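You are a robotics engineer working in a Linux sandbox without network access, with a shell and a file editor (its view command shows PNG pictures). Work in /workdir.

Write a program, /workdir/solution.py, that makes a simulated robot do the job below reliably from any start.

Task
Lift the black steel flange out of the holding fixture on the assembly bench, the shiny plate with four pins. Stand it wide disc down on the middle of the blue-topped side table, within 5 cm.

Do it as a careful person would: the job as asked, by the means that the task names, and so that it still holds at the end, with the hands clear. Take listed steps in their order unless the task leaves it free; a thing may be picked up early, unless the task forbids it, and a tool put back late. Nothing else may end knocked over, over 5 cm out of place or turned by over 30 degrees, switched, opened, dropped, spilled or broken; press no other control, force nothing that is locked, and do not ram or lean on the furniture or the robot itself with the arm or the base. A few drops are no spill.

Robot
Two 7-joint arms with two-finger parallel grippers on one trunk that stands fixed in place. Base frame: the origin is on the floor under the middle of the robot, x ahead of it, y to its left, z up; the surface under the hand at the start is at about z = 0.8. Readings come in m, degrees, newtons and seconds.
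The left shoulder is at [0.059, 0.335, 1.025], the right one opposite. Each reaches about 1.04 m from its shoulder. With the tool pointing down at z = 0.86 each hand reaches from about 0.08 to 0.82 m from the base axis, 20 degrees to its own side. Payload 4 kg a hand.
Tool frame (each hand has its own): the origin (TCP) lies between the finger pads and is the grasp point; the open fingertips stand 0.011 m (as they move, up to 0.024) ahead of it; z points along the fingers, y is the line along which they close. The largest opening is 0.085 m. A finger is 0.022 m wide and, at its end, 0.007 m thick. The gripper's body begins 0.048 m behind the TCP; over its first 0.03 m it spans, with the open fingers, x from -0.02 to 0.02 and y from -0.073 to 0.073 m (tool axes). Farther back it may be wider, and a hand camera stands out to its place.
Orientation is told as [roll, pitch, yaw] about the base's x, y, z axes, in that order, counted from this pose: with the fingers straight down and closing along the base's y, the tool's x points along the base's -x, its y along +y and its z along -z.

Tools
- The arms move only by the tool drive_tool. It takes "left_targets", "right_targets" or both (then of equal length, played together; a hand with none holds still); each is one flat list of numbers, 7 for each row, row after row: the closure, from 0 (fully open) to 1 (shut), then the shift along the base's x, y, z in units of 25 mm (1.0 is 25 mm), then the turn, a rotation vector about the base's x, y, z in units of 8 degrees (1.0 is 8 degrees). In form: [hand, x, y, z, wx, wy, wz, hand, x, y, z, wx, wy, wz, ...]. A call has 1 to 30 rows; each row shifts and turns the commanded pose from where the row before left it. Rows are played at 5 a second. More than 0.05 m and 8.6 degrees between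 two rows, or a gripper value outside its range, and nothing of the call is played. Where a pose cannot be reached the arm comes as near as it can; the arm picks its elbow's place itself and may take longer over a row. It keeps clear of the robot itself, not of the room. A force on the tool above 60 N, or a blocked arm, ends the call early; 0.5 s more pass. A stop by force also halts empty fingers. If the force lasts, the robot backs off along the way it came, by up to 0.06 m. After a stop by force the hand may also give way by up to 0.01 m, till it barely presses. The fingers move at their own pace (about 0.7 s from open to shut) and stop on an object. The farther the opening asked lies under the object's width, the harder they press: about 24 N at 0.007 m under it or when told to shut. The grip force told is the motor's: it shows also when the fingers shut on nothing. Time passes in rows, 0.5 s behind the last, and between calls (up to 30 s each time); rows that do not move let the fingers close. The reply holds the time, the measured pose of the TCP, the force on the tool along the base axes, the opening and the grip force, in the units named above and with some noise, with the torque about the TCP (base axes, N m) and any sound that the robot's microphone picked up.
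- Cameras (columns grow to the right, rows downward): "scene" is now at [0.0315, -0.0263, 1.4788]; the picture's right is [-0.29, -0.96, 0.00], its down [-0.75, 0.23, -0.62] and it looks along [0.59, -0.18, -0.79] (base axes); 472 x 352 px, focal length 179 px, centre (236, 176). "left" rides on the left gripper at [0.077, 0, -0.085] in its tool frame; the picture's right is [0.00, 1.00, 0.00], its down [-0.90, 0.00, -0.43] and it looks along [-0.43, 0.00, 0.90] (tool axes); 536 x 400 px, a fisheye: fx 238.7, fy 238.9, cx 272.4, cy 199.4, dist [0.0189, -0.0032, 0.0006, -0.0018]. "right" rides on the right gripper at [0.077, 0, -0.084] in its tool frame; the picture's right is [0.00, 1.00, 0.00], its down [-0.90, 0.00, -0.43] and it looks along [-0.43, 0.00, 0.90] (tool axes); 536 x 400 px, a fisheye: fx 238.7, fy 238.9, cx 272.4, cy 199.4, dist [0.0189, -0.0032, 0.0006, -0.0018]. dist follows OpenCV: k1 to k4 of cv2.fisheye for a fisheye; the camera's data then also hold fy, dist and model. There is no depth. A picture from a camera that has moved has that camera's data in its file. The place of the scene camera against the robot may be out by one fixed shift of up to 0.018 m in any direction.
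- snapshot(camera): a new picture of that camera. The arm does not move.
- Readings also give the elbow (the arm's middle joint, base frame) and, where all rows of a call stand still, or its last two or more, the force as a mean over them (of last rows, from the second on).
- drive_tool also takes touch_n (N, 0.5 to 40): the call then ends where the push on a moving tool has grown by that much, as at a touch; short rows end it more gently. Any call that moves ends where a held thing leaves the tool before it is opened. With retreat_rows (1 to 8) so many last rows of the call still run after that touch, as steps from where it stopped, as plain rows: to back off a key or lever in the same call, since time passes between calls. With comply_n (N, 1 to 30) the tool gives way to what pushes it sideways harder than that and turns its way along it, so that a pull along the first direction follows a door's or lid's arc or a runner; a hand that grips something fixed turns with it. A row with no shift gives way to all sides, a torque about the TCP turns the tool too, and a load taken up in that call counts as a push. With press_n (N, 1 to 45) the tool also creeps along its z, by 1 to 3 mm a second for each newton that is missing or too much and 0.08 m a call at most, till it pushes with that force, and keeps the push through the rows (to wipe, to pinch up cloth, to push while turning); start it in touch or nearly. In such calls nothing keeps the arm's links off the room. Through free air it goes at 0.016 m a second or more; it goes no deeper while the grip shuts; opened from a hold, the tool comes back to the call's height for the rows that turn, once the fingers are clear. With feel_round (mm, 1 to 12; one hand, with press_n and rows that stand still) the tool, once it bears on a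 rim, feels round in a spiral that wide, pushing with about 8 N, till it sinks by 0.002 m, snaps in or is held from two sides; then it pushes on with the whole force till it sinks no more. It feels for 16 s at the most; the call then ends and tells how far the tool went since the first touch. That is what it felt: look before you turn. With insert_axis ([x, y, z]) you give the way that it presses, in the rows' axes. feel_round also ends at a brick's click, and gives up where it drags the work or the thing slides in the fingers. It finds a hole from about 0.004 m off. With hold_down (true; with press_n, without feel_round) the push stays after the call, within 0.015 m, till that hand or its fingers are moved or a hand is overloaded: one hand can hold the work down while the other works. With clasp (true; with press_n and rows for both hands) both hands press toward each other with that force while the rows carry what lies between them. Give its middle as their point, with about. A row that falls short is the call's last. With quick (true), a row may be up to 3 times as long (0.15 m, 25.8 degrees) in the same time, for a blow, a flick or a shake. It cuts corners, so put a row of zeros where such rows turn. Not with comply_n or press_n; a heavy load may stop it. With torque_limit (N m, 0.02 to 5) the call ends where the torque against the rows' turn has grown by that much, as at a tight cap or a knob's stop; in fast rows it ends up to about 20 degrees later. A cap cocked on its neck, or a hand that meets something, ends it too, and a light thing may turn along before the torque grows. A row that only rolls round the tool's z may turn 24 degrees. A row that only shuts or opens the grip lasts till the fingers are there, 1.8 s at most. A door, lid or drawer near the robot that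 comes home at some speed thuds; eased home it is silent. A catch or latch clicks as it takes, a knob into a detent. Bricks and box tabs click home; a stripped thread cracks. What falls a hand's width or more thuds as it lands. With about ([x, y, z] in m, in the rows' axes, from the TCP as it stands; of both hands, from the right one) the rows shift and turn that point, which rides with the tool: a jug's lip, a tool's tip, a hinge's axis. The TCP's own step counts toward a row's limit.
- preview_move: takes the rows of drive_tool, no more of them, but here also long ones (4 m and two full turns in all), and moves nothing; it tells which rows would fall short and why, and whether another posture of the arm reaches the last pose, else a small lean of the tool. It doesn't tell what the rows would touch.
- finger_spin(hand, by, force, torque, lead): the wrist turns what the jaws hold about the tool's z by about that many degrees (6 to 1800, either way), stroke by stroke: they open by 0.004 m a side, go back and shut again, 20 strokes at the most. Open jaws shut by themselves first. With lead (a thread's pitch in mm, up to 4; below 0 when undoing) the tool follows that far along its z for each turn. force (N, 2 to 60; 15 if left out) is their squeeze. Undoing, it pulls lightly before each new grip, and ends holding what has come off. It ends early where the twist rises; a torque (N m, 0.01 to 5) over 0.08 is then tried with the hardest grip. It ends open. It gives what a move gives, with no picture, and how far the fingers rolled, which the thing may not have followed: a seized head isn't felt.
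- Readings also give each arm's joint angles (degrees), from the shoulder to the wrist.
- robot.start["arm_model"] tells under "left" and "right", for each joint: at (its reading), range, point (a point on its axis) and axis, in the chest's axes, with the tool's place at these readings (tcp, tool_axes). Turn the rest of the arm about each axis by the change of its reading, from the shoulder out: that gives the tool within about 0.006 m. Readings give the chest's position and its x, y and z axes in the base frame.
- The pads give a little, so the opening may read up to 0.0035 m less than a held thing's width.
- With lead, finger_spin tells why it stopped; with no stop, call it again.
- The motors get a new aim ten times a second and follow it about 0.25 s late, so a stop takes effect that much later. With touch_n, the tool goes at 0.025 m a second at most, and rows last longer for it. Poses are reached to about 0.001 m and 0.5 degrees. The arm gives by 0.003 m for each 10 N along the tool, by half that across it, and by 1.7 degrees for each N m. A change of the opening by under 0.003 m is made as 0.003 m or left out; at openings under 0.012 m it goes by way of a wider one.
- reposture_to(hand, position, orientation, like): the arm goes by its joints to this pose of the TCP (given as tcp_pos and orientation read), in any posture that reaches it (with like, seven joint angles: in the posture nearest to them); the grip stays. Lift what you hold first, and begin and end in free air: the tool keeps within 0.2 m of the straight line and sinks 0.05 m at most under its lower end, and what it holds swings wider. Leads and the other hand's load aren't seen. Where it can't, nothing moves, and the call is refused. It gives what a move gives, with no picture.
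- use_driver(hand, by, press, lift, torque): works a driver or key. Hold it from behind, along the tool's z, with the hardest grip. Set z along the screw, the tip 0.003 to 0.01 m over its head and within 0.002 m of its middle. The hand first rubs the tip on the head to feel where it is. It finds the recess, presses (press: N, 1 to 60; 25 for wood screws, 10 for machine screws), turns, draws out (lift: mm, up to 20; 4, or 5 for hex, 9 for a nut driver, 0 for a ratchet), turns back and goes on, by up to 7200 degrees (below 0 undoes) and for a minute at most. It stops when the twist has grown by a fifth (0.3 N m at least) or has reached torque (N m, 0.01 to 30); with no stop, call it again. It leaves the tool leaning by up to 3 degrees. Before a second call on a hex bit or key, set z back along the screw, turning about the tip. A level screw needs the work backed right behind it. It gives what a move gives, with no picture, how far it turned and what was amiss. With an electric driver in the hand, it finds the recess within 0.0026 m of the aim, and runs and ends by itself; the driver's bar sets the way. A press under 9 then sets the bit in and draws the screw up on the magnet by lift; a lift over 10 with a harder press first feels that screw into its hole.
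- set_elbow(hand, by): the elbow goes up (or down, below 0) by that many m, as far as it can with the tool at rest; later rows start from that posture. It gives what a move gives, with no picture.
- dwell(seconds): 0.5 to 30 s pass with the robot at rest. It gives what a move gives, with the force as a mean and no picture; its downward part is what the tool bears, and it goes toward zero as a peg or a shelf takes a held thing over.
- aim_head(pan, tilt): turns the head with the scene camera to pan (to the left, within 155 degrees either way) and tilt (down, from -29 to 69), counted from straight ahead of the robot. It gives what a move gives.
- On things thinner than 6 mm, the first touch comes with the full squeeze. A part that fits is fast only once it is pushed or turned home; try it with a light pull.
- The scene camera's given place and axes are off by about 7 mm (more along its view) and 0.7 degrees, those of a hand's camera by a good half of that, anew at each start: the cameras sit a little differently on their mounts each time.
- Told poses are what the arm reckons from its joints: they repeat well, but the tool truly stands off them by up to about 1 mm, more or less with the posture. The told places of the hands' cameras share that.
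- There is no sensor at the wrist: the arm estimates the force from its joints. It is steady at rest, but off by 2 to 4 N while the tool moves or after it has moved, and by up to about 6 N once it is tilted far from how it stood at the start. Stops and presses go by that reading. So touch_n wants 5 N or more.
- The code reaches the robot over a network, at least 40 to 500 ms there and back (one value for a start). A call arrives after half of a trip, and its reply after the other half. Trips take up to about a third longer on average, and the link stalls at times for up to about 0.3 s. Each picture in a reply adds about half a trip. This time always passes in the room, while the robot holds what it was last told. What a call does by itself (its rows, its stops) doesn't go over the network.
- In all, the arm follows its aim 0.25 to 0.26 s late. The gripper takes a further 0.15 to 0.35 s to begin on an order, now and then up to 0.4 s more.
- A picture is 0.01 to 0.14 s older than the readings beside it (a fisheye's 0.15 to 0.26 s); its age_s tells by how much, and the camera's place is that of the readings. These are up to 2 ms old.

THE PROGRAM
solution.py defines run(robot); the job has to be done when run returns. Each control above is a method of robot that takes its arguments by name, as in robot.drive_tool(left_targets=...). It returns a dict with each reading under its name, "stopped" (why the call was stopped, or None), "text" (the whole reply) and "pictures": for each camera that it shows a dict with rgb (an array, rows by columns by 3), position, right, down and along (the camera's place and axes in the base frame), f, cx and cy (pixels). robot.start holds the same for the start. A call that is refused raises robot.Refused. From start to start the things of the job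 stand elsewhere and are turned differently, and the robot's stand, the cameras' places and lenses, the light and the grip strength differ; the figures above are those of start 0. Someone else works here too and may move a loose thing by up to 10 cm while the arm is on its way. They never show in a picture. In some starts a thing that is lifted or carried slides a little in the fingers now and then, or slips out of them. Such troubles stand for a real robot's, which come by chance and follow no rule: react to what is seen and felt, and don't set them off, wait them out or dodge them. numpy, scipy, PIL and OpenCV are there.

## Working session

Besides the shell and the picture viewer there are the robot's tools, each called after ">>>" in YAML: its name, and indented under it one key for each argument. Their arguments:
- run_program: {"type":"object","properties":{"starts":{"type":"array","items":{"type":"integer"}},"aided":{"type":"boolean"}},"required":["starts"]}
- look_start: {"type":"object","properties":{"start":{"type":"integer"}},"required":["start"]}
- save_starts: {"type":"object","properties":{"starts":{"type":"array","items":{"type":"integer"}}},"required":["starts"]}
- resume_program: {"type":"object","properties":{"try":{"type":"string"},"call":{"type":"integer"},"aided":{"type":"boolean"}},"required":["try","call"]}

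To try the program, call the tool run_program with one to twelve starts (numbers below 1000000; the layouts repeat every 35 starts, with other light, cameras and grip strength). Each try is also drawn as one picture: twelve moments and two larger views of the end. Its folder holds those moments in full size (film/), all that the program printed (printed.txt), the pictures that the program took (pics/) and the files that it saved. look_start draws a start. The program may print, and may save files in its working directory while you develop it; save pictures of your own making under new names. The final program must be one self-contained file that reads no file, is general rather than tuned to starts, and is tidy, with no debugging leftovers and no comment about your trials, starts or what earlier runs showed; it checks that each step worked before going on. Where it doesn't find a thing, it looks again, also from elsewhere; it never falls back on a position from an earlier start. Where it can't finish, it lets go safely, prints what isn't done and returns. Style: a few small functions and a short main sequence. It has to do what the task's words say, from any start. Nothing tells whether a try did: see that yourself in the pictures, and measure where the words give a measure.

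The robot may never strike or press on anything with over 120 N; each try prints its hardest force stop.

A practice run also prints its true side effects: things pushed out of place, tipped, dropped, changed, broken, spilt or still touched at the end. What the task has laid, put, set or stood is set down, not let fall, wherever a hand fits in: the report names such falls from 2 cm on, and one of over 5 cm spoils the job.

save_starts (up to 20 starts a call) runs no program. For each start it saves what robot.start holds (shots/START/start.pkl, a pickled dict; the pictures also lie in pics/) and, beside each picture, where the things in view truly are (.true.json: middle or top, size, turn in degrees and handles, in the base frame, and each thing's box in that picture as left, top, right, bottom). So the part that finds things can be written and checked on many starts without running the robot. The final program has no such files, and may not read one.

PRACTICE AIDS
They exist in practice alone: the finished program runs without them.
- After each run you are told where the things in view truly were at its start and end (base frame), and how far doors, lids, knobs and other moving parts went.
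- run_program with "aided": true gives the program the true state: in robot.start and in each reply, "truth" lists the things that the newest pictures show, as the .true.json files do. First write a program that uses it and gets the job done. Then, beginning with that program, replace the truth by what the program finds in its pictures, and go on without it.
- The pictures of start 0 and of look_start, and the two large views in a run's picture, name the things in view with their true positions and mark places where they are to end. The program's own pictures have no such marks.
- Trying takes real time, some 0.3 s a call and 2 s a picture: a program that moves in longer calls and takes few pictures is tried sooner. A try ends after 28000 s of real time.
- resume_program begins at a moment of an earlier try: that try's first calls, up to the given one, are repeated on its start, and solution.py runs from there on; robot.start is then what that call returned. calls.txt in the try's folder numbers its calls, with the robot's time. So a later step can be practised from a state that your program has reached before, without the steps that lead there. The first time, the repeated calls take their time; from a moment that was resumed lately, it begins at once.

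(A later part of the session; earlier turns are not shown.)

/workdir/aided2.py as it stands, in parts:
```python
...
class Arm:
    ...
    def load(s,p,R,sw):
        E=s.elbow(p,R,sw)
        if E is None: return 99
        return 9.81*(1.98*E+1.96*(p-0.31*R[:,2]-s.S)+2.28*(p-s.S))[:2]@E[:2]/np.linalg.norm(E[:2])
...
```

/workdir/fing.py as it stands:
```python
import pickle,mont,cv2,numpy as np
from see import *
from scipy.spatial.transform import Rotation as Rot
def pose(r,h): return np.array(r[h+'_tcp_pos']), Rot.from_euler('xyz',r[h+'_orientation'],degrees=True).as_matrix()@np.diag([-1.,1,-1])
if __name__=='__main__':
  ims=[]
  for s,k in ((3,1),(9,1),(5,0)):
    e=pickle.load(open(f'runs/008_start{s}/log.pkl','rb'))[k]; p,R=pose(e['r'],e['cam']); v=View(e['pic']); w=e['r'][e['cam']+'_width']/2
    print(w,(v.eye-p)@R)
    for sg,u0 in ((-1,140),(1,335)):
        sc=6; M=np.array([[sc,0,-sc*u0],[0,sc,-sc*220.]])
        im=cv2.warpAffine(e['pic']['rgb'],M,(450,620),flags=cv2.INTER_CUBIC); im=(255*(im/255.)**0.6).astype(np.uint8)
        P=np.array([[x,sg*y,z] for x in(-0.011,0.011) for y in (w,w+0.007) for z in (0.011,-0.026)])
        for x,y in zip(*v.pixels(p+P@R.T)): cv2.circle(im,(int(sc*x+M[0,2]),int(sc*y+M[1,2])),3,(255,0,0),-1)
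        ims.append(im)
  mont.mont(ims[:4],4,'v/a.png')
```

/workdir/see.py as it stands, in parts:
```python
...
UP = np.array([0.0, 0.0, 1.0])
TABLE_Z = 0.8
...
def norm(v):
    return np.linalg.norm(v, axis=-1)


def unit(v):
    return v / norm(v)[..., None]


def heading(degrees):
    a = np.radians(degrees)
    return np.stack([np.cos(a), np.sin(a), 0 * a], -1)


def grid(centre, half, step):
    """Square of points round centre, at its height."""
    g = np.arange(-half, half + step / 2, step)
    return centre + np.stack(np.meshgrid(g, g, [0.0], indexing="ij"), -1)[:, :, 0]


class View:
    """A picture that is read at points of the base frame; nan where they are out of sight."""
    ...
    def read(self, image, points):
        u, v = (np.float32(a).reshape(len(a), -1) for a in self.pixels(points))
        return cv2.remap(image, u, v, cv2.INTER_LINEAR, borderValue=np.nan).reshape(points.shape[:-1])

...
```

View /workdir/v/a.png

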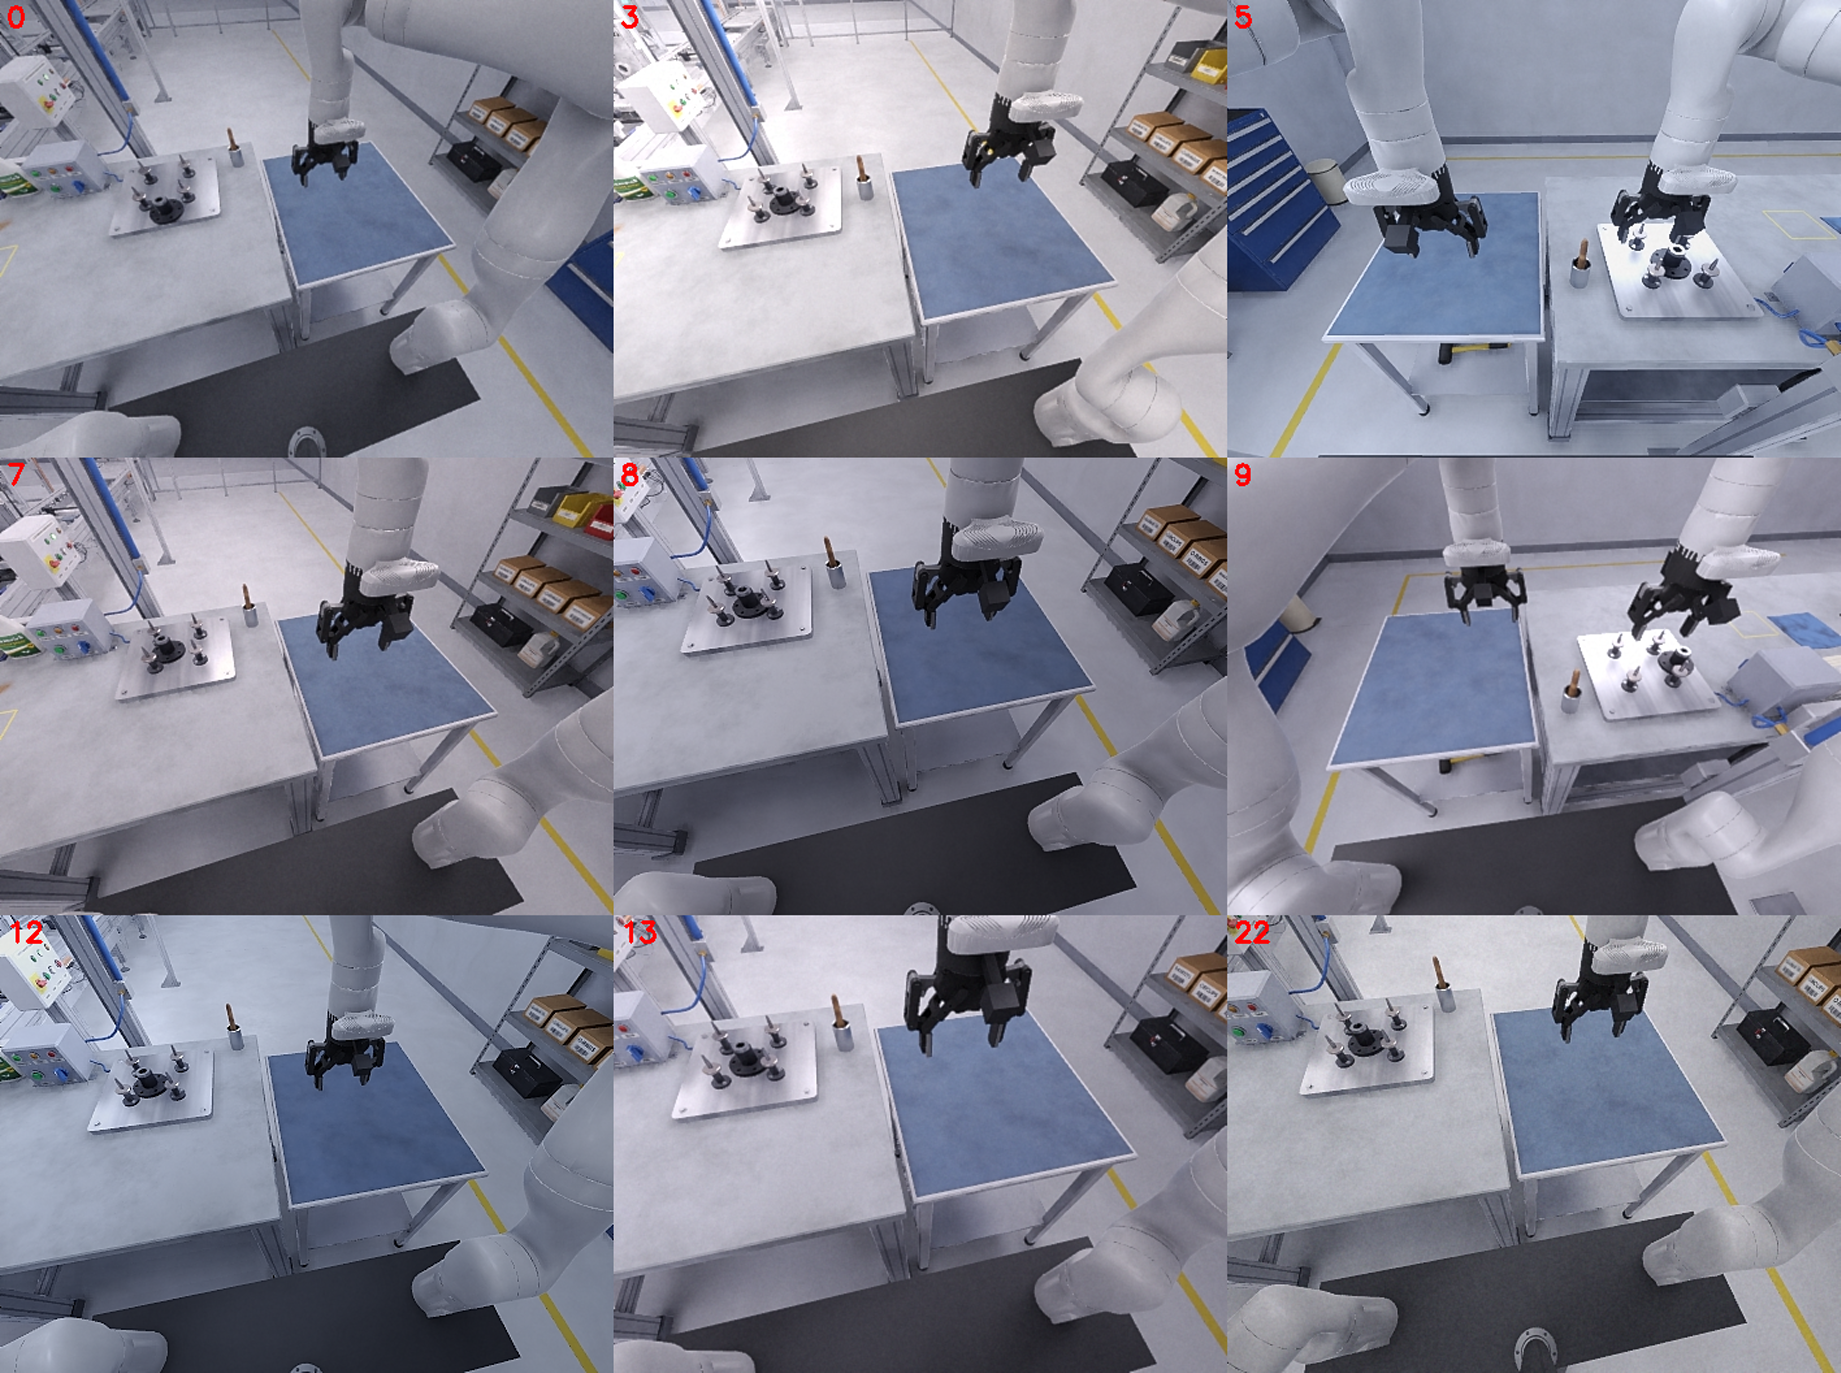

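```bash
cd /workdir; cat > ev3.py <<'E'
import pickle,json,time
from see import *
from fing import pose
np.set_printoptions(precision=2,suppress=True,linewidth=170)
def truth(s):
    T={}
    for c in('scene','left','right'):
        for t in json.load(open(f'shots/{s}/pics/000_{c}.true.json'))['things']: T[t['name']]=t
    return T
def hidden(view,points,hands):
    rays=unit(points-view.eye)
    return np.min([norm(np.cross(rays,h-view.eye)) for h in hands],0)<0.075
def spots(view,hands):
    points=grid(np.array([0.7,0,0.88]),0.9,0.008).reshape(-1,3)
    points=points[(points[:,0]>0.25)&(points[:,0]<1.1)]
    rays=heading(np.arange(0,360,20))
    inner=view.read(view.ground,points[:,None]+np.vstack([0.02*rays[::2],0.04*rays]))
    outer=view.read(view.ground,points[:,None]+np.vstack([0.08*rays,0.11*rays]))
    s=np.minimum(np.percentile(outer,30,axis=1),0)-np.maximum(np.percentile(inner,60,axis=1),-1.5)
    s=np.nan_to_num(s,nan=-9); s[hidden(view,points,hands)]=-9
    out=[]
    for k in range(3):
        i=s.argmax(); out.append((points[i],s[i])); s[norm(points-points[i])<0.15]=-9
    return out
def table(view):
    step=0.005
    points = grid(np.array([0.7, 0.0, TABLE_Z]), 1.0, step)
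    blue, light = view.read(view.blue, points), view.read(view.light, points)
    out=[]
    for th in (0.13,0.18,0.25):
        mask = cv2.morphologyEx(np.uint8((blue > th) & (light > -1.1)), cv2.MORPH_OPEN, np.ones((7, 7)))
        count, labels, stats, _ = cv2.connectedComponentsWithStats(mask)
        k=1+np.argmax(stats[1:,4])
        centre, size, yaw = cv2.minAreaRect(np.float32(points[labels == k][:, :2]))
        out.append(np.r_[centre,sorted(size),stats[k,4]*step**2])
    return out,np.median(blue[labels==k]),np.median(light[labels==k])
if __name__=='__main__':
  for s in range(35):
    st=pickle.load(open(f'shots/{s}/start.pkl','rb')); T=truth(s); v=View(st['pictures']['scene'])
    hands=[p-R[:,2]*d for p,R in(pose(st,'left'),pose(st,'right')) for d in(0.02,0.07,0.12,0.17)]
    f=np.array(T['dark drive flange']['centre']); t=time.time(); o=spots(v,hands); t=time.time()-t
    tb,b,l=table(v)
    print(s,(o[0][0]-f)[:2],np.array([x[1] for x in o]),'|',*[x-np.r_[T['side table']['top'][:2],0,0,0] for x in tb],round(float(b),2),round(float(l),2),round(t,1))
E
python ev3.py
```

```text
0 [ 0.   -0.02] [0.83 0.46 0.26] | [ 0.01 -0.01  0.56  0.67  0.33] [ 0.01 -0.01  0.56  0.66  0.32] [ 0.01 -0.    0.54  0.64  0.3 ] 0.29 -0.35 0.6
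1 [ 0.15 -0.57] [1.01 0.73 0.56] | [0.02 0.01 0.58 0.69 0.38] [0.02 0.01 0.57 0.68 0.38] [0.02 0.01 0.56 0.67 0.33] 0.28 -0.42 0.2
2 [0.01 0.  ] [0.74 0.45 0.38] | [ 0.02 -0.    0.58  0.68  0.32] [0.01 0.   0.57 0.67 0.31] [ 0.01 -0.    0.56  0.66  0.29] 0.3 -0.45 0.1
3 [-0.02  0.  ] [0.77 0.53 0.32] | [-0.    0.    0.58  0.68  0.38] [-0.    0.    0.58  0.67  0.37] [-0.01 -0.    0.57  0.66  0.35] 0.29 -0.48 0.1
4 [ 0.23 -0.67] [1.12 0.65 0.49] | [ 0.04 -0.01  0.58  0.7   0.4 ] [ 0.04 -0.01  0.59  0.69  0.39] [ 0.04 -0.01  0.58  0.68  0.38] 0.31 -0.52 0.1
5 [-0.02 -0.01] [0.55 0.4  0.31] | [-0.01 -0.    0.58  0.68  0.29] [-0.01 -0.    0.57  0.67  0.28] [-0.02 -0.    0.57  0.66  0.26] 0.29 -0.3 0.1
6 [-0.01 -0.01] [0.81 0.48 0.46] | [-0.   -0.01  0.56  0.67  0.35] [-0.   -0.01  0.56  0.67  0.35] [-0.   -0.01  0.55  0.65  0.32] 0.29 -0.38 0.1
7 [-0.01 -0.  ] [0.87 0.49 0.27] | [-0.   -0.02  0.59  0.67  0.3 ] [-0.   -0.02  0.58  0.65  0.29] [-0.01 -0.02  0.57  0.64  0.26] 0.27 -0.38 0.1
8 [-0.02 -0.  ] [0.78 0.46 0.28] | [-0.01  0.01  0.57  0.67  0.28] [-0.01  0.    0.56  0.67  0.28] [-0.01  0.    0.56  0.66  0.27] 0.32 -0.57 0.1
9 [-0.02  0.02] [0.42 0.37 0.13] | [0.02 0.02 0.58 0.68 0.4 ] [0.01 0.02 0.57 0.68 0.39] [0.01 0.02 0.56 0.66 0.36] 0.27 -0.31 0.1
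10 [ 0.06 -0.55] [1.25 0.82 0.51] | [0.01 0.01 0.57 0.68 0.34] [0.01 0.02 0.56 0.67 0.34] [0.01 0.02 0.56 0.66 0.32] 0.29 -0.43 0.1
11 [-0.03 -0.02] [0.8  0.34 0.26] | [-0.01 -0.01  0.58  0.67  0.34] [-0.01 -0.01  0.56  0.67  0.33] [-0.02 -0.01  0.56  0.65  0.3 ] 0.28 -0.4 0.1
12 [ 0.01 -0.  ] [0.7  0.52 0.28] | [ 0.   -0.01  0.57  0.68  0.33] [-0.   -0.01  0.57  0.67  0.33] [-0.   -0.01  0.57  0.66  0.32] 0.34 -0.58 0.1
13 [0.02 0.01] [0.76 0.52 0.17] | [ 0.03 -0.01  0.59  0.69  0.39] [ 0.03 -0.01  0.59  0.68  0.38] [ 0.03 -0.01  0.58  0.67  0.34] 0.28 -0.4 0.3
14 [ 0.  -0.5] [0.76 0.65 0.25] | [0.02 0.   0.6  0.69 0.32] [0.02 0.   0.59 0.69 0.32] [-0.01  0.    0.58  0.62  0.28] 0.3 -0.47 0.1
15 [-0.01 -0.02] [0.73 0.39 0.25] | [-0.01 -0.    0.56  0.67  0.33] [-0.01  0.    0.55  0.66  0.32] [-0.19 -0.    0.28  0.55  0.09] 0.27 -0.36 0.1
16 [0.03 0.02] [0.71 0.62 0.31] | [ 0.02 -0.    0.57  0.68  0.37] [ 0.02 -0.    0.57  0.68  0.36] [ 0.01 -0.    0.56  0.66  0.26] 0.27 -0.44 0.1
17 [-0.01 -0.02] [0.66 0.44 0.32] | [ 0.01 -0.02  0.57  0.67  0.32] [ 0.01 -0.02  0.57  0.66  0.31] [ 0.01 -0.01  0.56  0.65  0.3 ] 0.34 -0.5 0.1
18 [-0.06 -0.54] [0.81 0.7  0.56] | [0.03 0.01 0.59 0.7  0.32] [0.03 0.01 0.58 0.69 0.32] [0.03 0.01 0.58 0.68 0.31] 0.34 -0.57 0.1
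19 [0.   0.01] [0.7  0.68 0.39] | [0.01 0.01 0.58 0.68 0.34] [0.01 0.02 0.58 0.68 0.33] [0.01 0.02 0.57 0.66 0.31] 0.28 -0.37 0.1
20 [-0.01 -0.02] [0.69 0.48 0.33] | [-0.01 -0.01  0.58  0.67  0.31] [-0.01 -0.01  0.57  0.67  0.31] [-0.01 -0.01  0.57  0.66  0.3 ] 0.31 -0.4 0.1
21 [0.03 0.01] [0.68 0.36 0.32] | [ 0.04 -0.01  0.6   0.7   0.38] [ 0.04 -0.01  0.59  0.7   0.37] [ 0.04 -0.01  0.58  0.68  0.35] 0.29 -0.36 0.1
22 [0.03 0.01] [0.73 0.49 0.26] | [ 0.01 -0.01  0.57  0.68  0.36] [ 0.01 -0.01  0.57  0.67  0.36] [ 0.01 -0.01  0.56  0.66  0.3 ] 0.27 -0.34 0.1
23 [0.   0.02] [0.75 0.5  0.28] | [ 0.01 -0.01  0.58  0.67  0.33] [ 0.01 -0.01  0.57  0.67  0.32] [-0.27  0.26  0.04  0.04  0.  ] 0.26 -0.34 0.1
24 [-0.01 -0.01] [0.68 0.48 0.18] | [-0.01 -0.01  0.57  0.67  0.3 ] [-0.01 -0.01  0.58  0.67  0.29] [-0.3  -0.    0.07  0.11  0.01] 0.26 -0.35 0.1
25 [0.03 0.01] [0.62 0.42 0.3 ] | [ 0.04 -0.02  0.59  0.7   0.36] [ 0.03 -0.02  0.58  0.7   0.35] [ 0.03 -0.02  0.58  0.69  0.34] 0.33 -0.55 0.1
26 [-0.06 -0.48] [0.87 0.6  0.34] | [0.   0.02 0.58 0.69 0.31] [0.   0.02 0.57 0.69 0.31] [-0.    0.02  0.57  0.68  0.28] 0.27 -0.36 0.1
27 [ 0.   -0.02] [0.67 0.44 0.32] | [ 0.01 -0.01  0.57  0.67  0.36] [ 0.   -0.01  0.56  0.66  0.35] [ 0.   -0.01  0.56  0.66  0.33] 0.29 -0.41 0.2
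28 [-0.01  0.01] [0.73 0.44 0.23] | [-0.    0.    0.56  0.65  0.31] [-0.   -0.    0.56  0.64  0.31] [-0.    0.    0.55  0.64  0.3 ] 0.32 -0.54 0.2
29 [-0.01 -0.01] [0.79 0.41 0.36] | [ 0.01 -0.01  0.57  0.67  0.31] [ 0.01 -0.01  0.56  0.66  0.3 ] [ 0.01 -0.01  0.55  0.65  0.29] 0.31 -0.47 0.2
30 [ 0.01 -0.01] [0.76 0.44 0.42] | [ 0.01 -0.01  0.58  0.68  0.31] [ 0.01 -0.    0.58  0.68  0.3 ] [ 0.01 -0.    0.56  0.66  0.29] 0.3 -0.42 0.2
31 [-0.02  0.01] [0.76 0.53 0.28] | [-0.    0.    0.58  0.67  0.36] [-0.    0.    0.58  0.67  0.35] [-0.19  0.04  0.29  0.5   0.08] 0.27 -0.4 0.1
32 [0. 0.] [0.7  0.46 0.2 ] | [ 0.02 -0.01  0.59  0.68  0.31] [ 0.02 -0.01  0.58  0.68  0.31] [ 0.02 -0.01  0.57  0.66  0.29] 0.29 -0.44 0.1
33 [-0.02  0.01] [0.61 0.44 0.21] | [-0.01  0.01  0.57  0.66  0.37] [-0.01  0.01  0.57  0.66  0.36] [-0.01  0.01  0.56  0.65  0.32] 0.28 -0.34 0.1
34 [-0.01 -0.02] [0.73 0.44 0.37] | [-0.   -0.02  0.57  0.68  0.3 ] [-0.01 -0.02  0.57  0.67  0.29] [-0.01 -0.02  0.56  0.66  0.26] 0.3 -0.5 0.1
```

```bash
cd /workdir; python - <<'E'
import pickle,glob,numpy as np
for d in sorted(glob.glob('runs/008_*')):
    L=pickle.load(open(d+'/log.pkl','rb')); print(d)
    s=''
    for e in L:
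        if e['tag'] in('hover','down','closed','lift0','lifted','carried','set','after','lost0'):
            h=e['cam']; r=e['r']; f=e['truth']['dark drive flange']
            s+=f"{e['tag']}:{r[h+'_wrist_force'][2]:.0f}/{r[h+'_width']*1000:.0f}/{(r[h+'_tcp_pos'][2]-f['centre'][2]+0.032)*1000:.0f} "
            if e['tag'] in('after','lost0'): print('  ',h[0],s,f['centre']); s=''
E
python - <<'E'
import json,sys
sys.path.insert(0,'/workdir')
import os; os.chdir('/workdir')
from ev3 import truth
for s in range(35):
    T=truth(s); print(s,T['dark drive flange']['centre'][:2],T['side table']['top'][:2],T.get('grease brush',{}).get('centre'),[k for k in T if k not in('dark drive flange','side table','grease brush','brush pot')])
E
```

```text
runs/008_start0
   l hover:-0/66/115 down:1/66/43 closed:4/48/44 lift0:-14/48/43 lifted:-14/48/43 carried:-14/48/43 set:-9/48/44 after:-2/85/141  [0.46, -0.211, 0.832]
   r hover:-1/66/115 down:1/66/43 closed:2/47/44 lift0:-13/46/45 carried:-13/46/44 set:-9/46/44 after:-0/85/145  [0.663, -0.371, 0.832]
runs/008_start1
   l hover:-1/66/115 down:-2/66/43 closed:-2/48/42 lift0:-14/48/44 lifted:-15/48/43 carried:-13/48/43 set:-8/48/43 after:-1/85/142  [0.48, -0.26, 0.832]
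   r hover:0/66/115 down:2/66/43 closed:2/48/43 lift0:-13/48/44 carried:-12/48/43 set:-7/48/43 after:0/85/144  [0.662, -0.418, 0.832]
runs/008_start12
   l hover:2/66/115 down:2/66/43 closed:2/48/42 lift0:-11/48/42 lifted:-11/48/42 carried:-12/48/42 set:-6/48/42 after:1/85/141  [0.54, -0.219, 0.832]
   r hover:-0/66/115 down:1/66/43 closed:1/48/42 lift0:-12/48/42 carried:-12/48/43 set:-6/48/42 after:-1/85/143  [0.661, -0.319, 0.832]
runs/008_start3
   l hover:0/66/115 down:-1/66/43 closed:-1/48/43 lift0:-15/48/43 lifted:-14/48/49 carried:-13/47/57 set:-7/47/57 after:-1/85/156  [0.519, -0.229, 0.832]
   r hover:-0/66/115 down:0/66/43 closed:-0/46/43 lift0:-14/46/43 lost0:-1/0/63  [0.573, -0.304, 0.832]
   r hover:0/67/115 down:2/67/42 closed:-1/48/43 lift0:-15/48/42 carried:-0/48/68 set:-6/48/61 after:-2/85/162  [0.658, -0.371, 0.832]
runs/008_start5
   r hover:-0/66/115 lost0:-0/66/115  [0.59, -0.434, 0.902]
   r hover:0/66/115 down:1/66/43 closed:-0/48/42 lift0:-13/48/44 lifted:-14/48/43 carried:-13/48/43 set:-11/48/43 after:-2/85/143  [0.56, 0.111, 0.832]
   l hover:-0/66/116 down:1/66/44 closed:1/48/44 lift0:-13/48/44 carried:-12/48/45 set:-7/48/45 after:2/85/143  [0.72, 0.27, 0.832]
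   l hover:-0/66/112 down:0/66/40 closed:0/48/39 lift0:-12/48/40 carried:-12/48/40 set:-6/48/41 after:-0/85/140  [0.74, 0.27, 0.832]
runs/008_start7
   l hover:-0/66/115 down:-1/66/59 closed:-1/46/59 lift0:-14/46/59 lifted:-14/46/58 carried:-14/46/57 set:-9/46/58 after:-3/85/157  [0.478, -0.261, 0.832]
   r hover:-0/66/115 down:-1/66/43 closed:-0/47/44 lift0:-15/46/44 carried:-14/46/44 set:-7/46/45 after:1/85/143  [0.661, -0.421, 0.832]
runs/008_start8
   l hover:0/66/115 down:4/66/58 closed:4/46/57 lift0:2/46/79 lost0:-0/35/122  [0.85, 0.349, 0.902]
   l hover:1/66/116 down:2/66/51 closed:2/47/52 lift0:-12/47/52 lifted:-11/47/52 carried:-10/47/51 lost0:4/32/180  [0.614, -0.22, 0.832]
   r hover:1/66/115 down:1/66/43 closed:1/46/43 lift0:-12/46/44 lost0:0/0/63  [0.668, -0.296, 0.832]
   r hover:-1/66/115 down:1/66/43 closed:2/48/43 lift0:-12/48/42 lost0:1/0/74  [0.685, -0.319, 0.832]
   r hover:-1/66/110 down:1/66/38 closed:0/48/39 lift0:-13/48/39 carried:-12/47/40 set:-8/46/43 after:-1/85/143  [0.711, -0.32, 0.832]
runs/008_start9
   r hover:-2/66/115 down:1/66/42 closed:0/48/42 lift0:-13/48/43 lifted:-13/48/43 carried:-11/48/42 set:-8/48/43 after:2/85/142  [0.57, 0.1, 0.832]
   l hover:-2/66/115 down:-1/66/43 closed:-0/48/44 lift0:-14/48/44 carried:-15/48/44 set:-9/48/44 after:-0/85/142  [0.69, 0.22, 0.832]
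0 [0.686, 0.298] [0.66, -0.37] None []
1 [0.79, 0.25] [0.66, -0.42] None []
2 [0.79, 0.3] [0.66, -0.37] None []
3 [0.79, 0.3] [0.66, -0.37] None []
4 [0.79, 0.3] [0.66, -0.37] None []
5 [0.581, -0.405] [0.74, 0.27] [0.536, -0.13, 0.936] []
6 [0.79, 0.25] [0.66, -0.42] None []
7 [0.809, 0.285] [0.66, -0.42] None []
8 [0.84, 0.35] [0.71, -0.32] None []
9 [0.54, -0.567] [0.69, 0.22] [0.428, -0.18, 0.936] []
10 [0.84, 0.25] [0.71, -0.42] None []
11 [0.79, 0.35] [0.66, -0.32] None []
12 [0.799, 0.369] [0.66, -0.32] None []
13 [0.802, 0.302] [0.66, -0.37] None []
14 [0.79, 0.3] [0.66, -0.37] None []
15 [0.79, 0.3] [0.66, -0.37] None []
16 [0.79, 0.35] [0.66, -0.32] None []
17 [0.79, 0.3] [0.66, -0.37] None []
18 [0.84, 0.35] [0.71, -0.32] None []
19 [0.79, 0.35] [0.66, -0.32] None []
20 [0.79, 0.25] [0.66, -0.42] None []
21 [0.79, 0.3] [0.66, -0.37] None []
22 [0.807, 0.365] [0.66, -0.32] None []
23 [0.79, 0.3] [0.66, -0.37] None []
24 [0.84, 0.3] [0.71, -0.37] None []
25 [0.79, 0.25] [0.66, -0.42] None []
26 [0.817, 0.334] [0.66, -0.32] None []
27 [0.79, 0.3] [0.66, -0.37] None []
28 [0.815, 0.309] [0.66, -0.37] None []
29 [0.79, 0.25] [0.66, -0.42] None []
30 [0.84, 0.3] [0.71, -0.37] None []
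31 [0.79, 0.35] [0.66, -0.32] None []
32 [0.84, 0.3] [0.71, -0.37] None []
33 [0.79, 0.3] [0.66, -0.37] None []
34 [0.79, 0.3] [0.66, -0.37] None []
```

```bash
cd /workdir; grep -h -E "^(close|lift0|carry|lower|touch|lift) " runs/008_start8/printed.txt | cut -c1-260; echo; grep -h -E "^(close|lift0|carry|lower|touch|lift) " runs/008_start3/printed.txt | cut -c1-260; for s in 0 1 5 7 9 12; do grep -h -E "^(lift0) " runs/008_start$s/printed.txt | head -1| cut -c1-200; done; ls runs/008_start8; head -30 runs/008_start8/calls.txt | cut -c1-200
```

```text
close l 29.9  [0 0 0] [0.8398, 0.3498, 0.9284] [0.4, -3.1, 3.8] 0.0465 25.3 [-34, 68, -74, 66, 75, 48, -19] [0.84, 0.35, 0.903] 0 
lift0 l 31.5  [ 1 -1  3] [0.8407, 0.3494, 0.9494] [0.5, -2.0, 2.3] 0.0455 1.5 [-33, 66, -75, 65, 73, 50, -17] [0.845, 0.349, 0.902] 0 
lift l 34.3 stopped in row 6 (left hand): the held thing left the tool; the commanded pose is now the  [ -1  -1 -54] [0.8434, 0.3493, 0.9919] [0.4, -2.9, -0.2] 0.0348 0.0 [-32, 64, -77, 60, 71, 54, -14] [0.85, 0.349, 0.902] 0 
close l 49.2  [0 0 1] [0.85, 0.3487, 0.9217] [-0.8, -3.9, 1.6] 0.0467 25.3 [-34, 71, -77, 70, 88, 46, -31] [0.85, 0.349, 0.902] 0 
lift0 l 51.6  [0 1 1] [0.8497, 0.3496, 0.9398] [-1.2, -3.7, -12.0] 0.0467 24.1 [-34, 69, -78, 69, 86, 48, -29] [0.85, 0.35, 0.92] 0 
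lift l 55.8  [1 0 1] [0.8505, 0.3489, 1.0396] [-0.4, -3.2, -11.1] 0.0467 24.2 [-32, 64, -84, 60, 78, 58, -20] [0.851, 0.349, 1.02] 0 
carry l 61.6  [ 1 -1  1] [0.6107, -0.2212, 1.0397] [-0.2, -2.4, -10.0] 0.0467 24.3 [17, 59, -78, 65, 84, 59, -41] [0.611, -0.221, 1.02] 0 
lower l 63.0 stopped in row 4 (left hand): the held thing left the tool; the commanded pose is now the  [ 1 -1 94] [0.6105, -0.2215, 0.98] [0.2, -0.6, 3.8] 0.0315 1.3 [16, 63, -75, 71, 90, 53, -48] [0.614, -0.22, 0.832] 0 [('heard', 'thud')]
close r 83.3  [0 0 0] [0.6141, -0.2197, 0.8434] [-1.3, 0.2, 0.6] 0.0465 24.6 [4, 38, -11, 95, 13, 32, -10] [0.614, -0.22, 0.832] 0 
lift0 r 84.9  [0 1 0] [0.6139, -0.2195, 0.8613] [-0.1, 0.1, -11.8] 0.0465 24.8 [4, 37, -12, 94, 13, 35, -10] [0.614, -0.22, 0.85] 0 
carry r 87.2 stopped in row 6 (right hand): the held thing left the tool; the commanded pose is now the [0 0 2] [0.7101, -0.3204, 0.8628] [-1.1, -2.0, 0.5] 0.0 18.7 [-5, 46, -11, 75, 11, 45, -7] [0.668, -0.296, 0.832] 0 
close r 104.2  [-1  0  0] [0.6674, -0.2959, 0.8431] [-1.1, 0.0, 1.9] 0.048 24.8 [-4, 43, -11, 86, 13, 37, -9] [0.668, -0.296, 0.832] 0 
lift0 r 106.5  [ 0  0 -1] [0.6676, -0.2958, 0.8602] [-1.1, -0.2, -11.9] 0.048 25.3 [-4, 42, -12, 85, 12, 40, -9] [0.667, -0.296, 0.85] 0 
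carry r 108.7 stopped in row 2 (right hand): the held thing left the tool; the commanded pose is now the [ 8 -1 13] [0.7182, -0.3214, 0.8743] [-0.5, -0.6, 1.0] 0.0 20.3 [-5, 45, -11, 74, 11, 45, -7] [0.685, -0.319, 0.832] 0 
close r 123.8  [-2  0 -4] [0.6829, -0.3193, 0.8385] [-0.3, 0.1, 0.5] 0.0475 25.0 [-5, 45, -10, 83, 11, 39, -7] [0.685, -0.319, 0.832] 0 
lift0 r 125.4  [ -3   0 -10] [0.6825, -0.3193, 0.8509] [-1.3, -1.2, -13.0] 0.0475 23.9 [-6, 44, -11, 82, 12, 41, -8] [0.685, -0.319, 0.844] 0 
carry r 126.8  [-3  0 -6] [0.7071, -0.3198, 0.8546] [-2.3, -1.3, -11.7] 0.0473 24.0 [-5, 46, -11, 76, 12, 44, -7] [0.709, -0.32, 0.847] 1 
touch r 129.3 stopped in row 9 (right hand): the force on the tool changed by as much as was asked; the  [-2  0 16] [0.7082, -0.32, 0.8437] [-1.3, -0.8, -7.6] 0.0465 21.7 [-5, 47, -11, 76, 12, 43, -8] [0.711, -0.32, 0.832] 0 

close l 30.7  [0 0 0] [0.7901, 0.2997, 0.9133] [-0.4, 1.2, -0.7] 0.0481 27.7 [-23, 67, -76, 63, 79, 69, -42] [0.79, 0.3, 0.902] 0 
lift0 l 32.6  [ 0  0 -2] [0.7901, 0.3, 0.9286] [-1.7, 4.2, -15.0] 0.0481 27.3 [-23, 66, -76, 62, 78, 70, -40] [0.79, 0.3, 0.918] 0 
lift l 38.0  [1 0 0] [0.7948, 0.3001, 1.0311] [0.3, 2.3, -13.9] 0.0481 27.3 [-18, 60, -80, 48, 74, 81, -31] [0.794, 0.3, 1.013] 0 
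carry l 44.5  [0 0 0] [0.5202, -0.2304, 1.0312] [-0.5, 0.5, -13.2] 0.0467 25.2 [27, 61, -83, 52, 74, 81, -29] [0.519, -0.229, 1.006] 1 
lower l 47.8  [1 0 1] [0.5213, -0.2298, 0.8786] [-1.2, 0.9, -15.1] 0.0467 24.7 [23, 70, -77, 67, 83, 67, -40] [0.52, -0.229, 0.853] 1 
touch l 50.8 stopped in row 12 (left hand): the force on the tool changed by as much as was asked; the  [ 0  0 30] [0.5203, -0.2303, 0.8581] [0.1, 0.0, -7.4] 0.0467 24.5 [23, 71, -75, 68, 83, 64, -42] [0.519, -0.229, 0.832] 0 
close r 70.4  [-1  0  0] [0.5185, -0.2289, 0.8434] [0.1, -0.2, -0.4] 0.0464 27.5 [-4, 31, -23, 114, 30, 25, -28] [0.519, -0.229, 0.832] 0 
lift0 r 72.1  [0 0 0] [0.5188, -0.2293, 0.8605] [-0.7, -1.1, -14.1] 0.0464 28.0 [-6, 29, -25, 113, 28, 28, -26] [0.519, -0.229, 0.85] 0 
carry r 74.2 stopped in row 6 (right hand): the held thing left the tool; the commanded pose is now the [-37  38   2] [0.6233, -0.3318, 0.8631] [-0.3, 0.1, -0.9] 0.0 19.7 [-16, 38, -25, 94, 26, 37, -20] [0.573, -0.304, 0.832] 0 
close r 89.0  [0 0 0] [0.5727, -0.3041, 0.8427] [-1.4, -1.1, -0.7] 0.0481 27.2 [-12, 35, -22, 106, 28, 29, -25] [0.573, -0.304, 0.832] 0 
lift0 r 90.8  [ 0 -1 -1] [0.5726, -0.3045, 0.8601] [-0.6, -1.6, -15.2] 0.0481 27.5 [-13, 33, -24, 105, 26, 32, -24] [0.572, -0.305, 0.85] 0 
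carry r 92.8  [3 0 7] [0.6627, -0.3705, 0.8677] [0.2, -1.1, -0.3] 0.0484 1.4 [-18, 42, -24, 86, 25, 41, -20] [0.66, -0.371, 0.832] 0 
touch r 94.6 stopped in row 4 (right hand): the force on the tool changed by as much as was asked; the  [ 0  0 34] [0.6596, -0.3703, 0.8618] [0.1, -1.2, -6.3] 0.0476 27.7 [-18, 42, -24, 86, 25, 41, -19] [0.658, -0.371, 0.833] 0 
lift0 l 29.5  [0 1 0] [0.6862, 0.2985, 0.9314] [0.4, -1.3, -13.9] 0.0479 23.7 [-9, 40, -22, 75, 18, 53, -12] [0.686, 0.297, 0.92] 0 
lift0 l 30.8  [-1 -1 -1] [0.7894, 0.2493, 0.9302] [-0.9, -0.6, -13.5] 0.048 29.7 [-19, 66, -76, 64, 80, 69, -42] [0.789, 0.25, 0.919] 0 
lift0 r 46.0  [0 0 0] [0.5903, -0.4337, 0.9312] [-0.5, -0.5, -13.3] 0.0475 19.7 [-26, 30, -22, 94, 16, 44, -13] [0.589, -0.434, 0.92] 3 
lift0 l 34.1  [1 0 1] [0.8096, 0.2851, 0.9467] [0.1, -1.2, -14.2] 0.0465 39.8 [-22, 66, -78, 57, 74, 68, -22] [0.81, 0.285, 0.92] 2 
lift0 r 30.8  [ 0  0 -1] [0.54, -0.5671, 0.9302] [4.0, -1.3, -12.8] 0.0476 29.4 [-37, 28, -15, 95, 11, 43, -9] [0.54, -0.567, 0.919] 0 
lift0 l 32.9  [-1 -1 -2] [0.7983, 0.3683, 0.9293] [0.7, -0.1, -11.1] 0.048 44.7 [-29, 66, -76, 63, 78, 67, -36] [0.798, 0.369, 0.919] 0 
calls.txt
film
film.png
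log.pkl
pics
printed.txt
solution.py
1 8.3 s reposture_to
2 8.4 s snapshot
3 10.1 s drive_tool
4 17.6 s reposture_to
5 17.7 s snapshot
6 19.8 s drive_tool
7 19.9 s snapshot
8 21.2 s drive_tool
9 24.8 s set_elbow
10 24.9 s snapshot
11 27.8 s drive_tool
12 27.9 s snapshot
13 29.9 s drive_tool
14 30.0 s snapshot
15 31.5 s drive_tool
16 31.6 s snapshot
17 32.6 s drive_tool
18 34.3 s drive_tool
19 34.4 s snapshot
20 36.2 s drive_tool
21 37.5 s drive_tool
22 37.5 s snapshot
23 37.7 s snapshot
24 39.3 s drive_tool
25 39.4 s snapshot
26 41.5 s drive_tool
27 41.6 s snapshot
28 43.0 s drive_tool
29 44.1 s set_elbow
30 44.2 s snapshot
```

```bash
cd /workdir; cat > ev4.py <<'E'
import pickle,json,time,glob
from see import *
from fing import pose
from ev3 import truth
np.set_printoptions(precision=2,suppress=True,linewidth=170)
def spots(view,hands):
    points=grid(np.array([0.7,0,0.88]),0.9,0.008).reshape(-1,3)
    points=points[(points[:,0]>0.25)&(points[:,0]<1.1)]
    rays=heading(np.arange(0,360,20))
    inner=view.read(view.light,points[:,None]+np.vstack([0.02*rays[::2],0.04*rays]))
    outer=view.read(view.light,points[:,None]+np.vstack([0.08*rays,0.11*rays]))
    s=np.minimum(np.percentile(outer,30,axis=1),0)-np.maximum(np.percentile(inner,60,axis=1),-1.0)
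    s=np.nan_to_num(s,nan=-9)
    rays=unit(points-view.eye)
    s[np.min([norm(np.cross(rays,h-view.eye)) for h in hands],0)<0.075]=-9
    out=[]
    for k in range(3):
        i=s.argmax(); out.append((points[i],s[i])); s[norm(points-points[i])<0.15]=-9
    return out
def brush(view,near):
    feet=grid(near,0.45,0.005).reshape(-1,1,3)
    side=0.028*unit(np.cross(feet-view.eye,UP))
    stem=feet+np.linspace(0.075,0.135,6)[:,None]*UP
    wood=np.maximum(view.read(view.blue,stem+side).clip(max=0)*-1,view.read(view.blue,stem-side).clip(max=0)*-1)
    s=np.nan_to_num((-view.read(view.blue,stem)).clip(max=0.6)-wood).mean(1)
    i=s.argmax(); far=norm(feet[:,0]-feet[i,0])>0.1
    return feet[i,0],s[i],s[far].max()
if __name__=='__main__':
  for s in range(35):
    st=pickle.load(open(f'shots/{s}/start.pkl','rb')); T=truth(s); v=View(st['pictures']['scene'])
    hands=[p-R[:,2]*d for p,R in(pose(st,'left'),pose(st,'right')) for d in(0.02,0.07,0.12,0.17)]+[st['pictures'][c]['position'] for c in('left','right')]
    f=np.array(T['dark drive flange']['centre']); o=spots(v,hands)
    b=brush(v,np.r_[f[:2],0.87])
    print(s,(o[0][0]-f)[:2],np.array([x[1] for x in o]),'|',b[0],np.array(b[1:]),T.get('grease brush',{}).get('centre'))
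  for d in sorted(glob.glob('runs/008_*')):
    L=pickle.load(open(d+'/log.pkl','rb')); e=L[1]; f=np.array(e['truth']['dark drive flange']['centre'])
    b=brush(View(e['pic']),np.r_[f[:2],0.87]); print(d,b[0],np.array(b[1:]),L[-1]['truth'].get('grease brush',{}).get('centre'))
E
python ev4.py
```

```text
0 [-0.02 -0.01] [0.71 0.45 0.29] | [0.92 0.02 0.87] [0.3  0.18] None
1 [-0.01  0.01] [0.65 0.58 0.39] | [ 0.91 -0.    0.87] [0.46 0.24] None
2 [-0.01  0.04] [0.67 0.47 0.32] | [0.98 0.1  0.87] [0.45 0.23] None
3 [-0.03  0.  ] [0.73 0.42 0.24] | [0.78 0.04 0.87] [0.46 0.19] None
4 [-0.01  0.  ] [0.67 0.59 0.46] | [0.85 0.04 0.87] [0.47 0.22] None
5 [-0.32  0.24] [0.55 0.29 0.18] | [ 0.51 -0.13  0.87] [0.48 0.13] [0.536, -0.13, 0.936]
6 [-0.01 -0.05] [0.64 0.35 0.2 ] | [ 0.84 -0.03  0.87] [0.45 0.19] None
7 [-0. -0.] [0.78 0.39 0.24] | [ 0.91 -0.03  0.87] [0.36 0.2 ] None
8 [-0.04  0.01] [0.69 0.36 0.29] | [0.9  0.08 0.87] [0.49 0.25] None
9 [0.04 1.27] [0.68 0.44 0.41] | [ 0.42 -0.16  0.87] [0.54 0.19] [0.428, -0.18, 0.936]
10 [ 0.06 -0.55] [0.6  0.57 0.31] | [ 1.08 -0.01  0.87] [0.53 0.26] None
11 [-0.05 -0.  ] [0.71 0.43 0.36] | [0.96 0.12 0.87] [0.43 0.2 ] None
12 [ 0.01 -0.  ] [0.74 0.49 0.38] | [0.99 0.06 0.87] [0.4  0.23] None
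13 [-0.    0.01] [0.67 0.23 0.18] | [0.87 0.03 0.87] [0.49 0.25] None
14 [-0.02  0.02] [0.71 0.36 0.23] | [1.05 0.06 0.87] [0.36 0.18] None
15 [-0.04 -0.03] [0.68 0.39 0.31] | [0.96 0.08 0.87] [0.4 0.2] None
16 [ 0.01 -0.  ] [0.72 0.33 0.28] | [0.94 0.08 0.87] [0.49 0.3 ] None
17 [ 0.01 -0.01] [0.72 0.47 0.32] | [ 0.97 -0.04  0.87] [0.27 0.18] None
18 [0.   0.02] [0.67 0.46 0.29] | [1.1  0.1  0.87] [0.33 0.21] None
19 [-0.01  0.06] [0.7  0.47 0.46] | [0.95 0.1  0.87] [0.44 0.23] None
20 [-0.02 -0.04] [0.66 0.45 0.29] | [ 0.83 -0.03  0.87] [0.42 0.14] None
21 [0.   0.01] [0.64 0.39 0.37] | [0.88 0.04 0.87] [0.43 0.23] None
22 [-0.01  0.03] [0.69 0.37 0.35] | [0.97 0.12 0.87] [0.45 0.29] None
23 [-0.02 -0.01] [0.68 0.33 0.3 ] | [0.99 0.08 0.87] [0.5  0.24] None
24 [-0.02 -0.01] [0.64 0.22 0.17] | [1.1  0.02 0.87] [0.34 0.18] None
25 [0.03 0.01] [0.68 0.35 0.3 ] | [ 0.92 -0.03  0.87] [0.31 0.15] None
26 [0.02 0.03] [0.63 0.44 0.25] | [0.86 0.1  0.87] [0.5  0.21] None
27 [-0.03 -0.02] [0.69 0.37 0.29] | [0.9  0.02 0.87] [0.38 0.2 ] None
28 [-0.01  0.01] [0.7  0.31 0.29] | [0.96 0.06 0.87] [0.34 0.14] None
29 [-0.02  0.01] [0.67 0.48 0.28] | [ 0.98 -0.09  0.87] [0.38 0.19] None
30 [-0.02  0.  ] [0.68 0.24 0.17] | [ 1.03 -0.01  0.87] [0.27 0.18] None
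31 [-0.04  0.01] [0.71 0.33 0.22] | [0.81 0.09 0.87] [0.57 0.29] None
32 [-0.02 -0.01] [0.64 0.27 0.21] | [0.93 0.03 0.87] [0.46 0.25] None
33 [-0.05  0.  ] [0.71 0.33 0.26] | [0.95 0.11 0.87] [0.36 0.15] None
34 [-0.02 -0.02] [0.7  0.33 0.25] | [0.98 0.08 0.87] [0.4  0.17] None
runs/008_start0 [0.57 0.64 0.87] [0.19 0.18] [0.924, 0.03, 0.936]
runs/008_start1 [ 0.89 -0.    0.87] [0.55 0.19] [0.901, -0.02, 0.936]
runs/008_start12 [0.99 0.09 0.87] [0.46 0.25] [1.011, 0.08, 0.936]
runs/008_start3 [0.79 0.06 0.87] [0.58 0.24] [0.798, 0.03, 0.936]
runs/008_start5 [ 0.54 -0.15  0.87] [0.54 0.15] [0.522, -0.13, 0.936]
runs/008_start7 [ 0.92 -0.01  0.87] [0.46 0.24] [0.931, -0.02, 0.936]
runs/008_start8 [0.92 0.1  0.87] [0.57 0.23] [0.923, 0.08, 0.936]
runs/008_start9 [ 0.54 -0.87  0.87] [0.27 0.18] [0.428, -0.18, 0.936]
```

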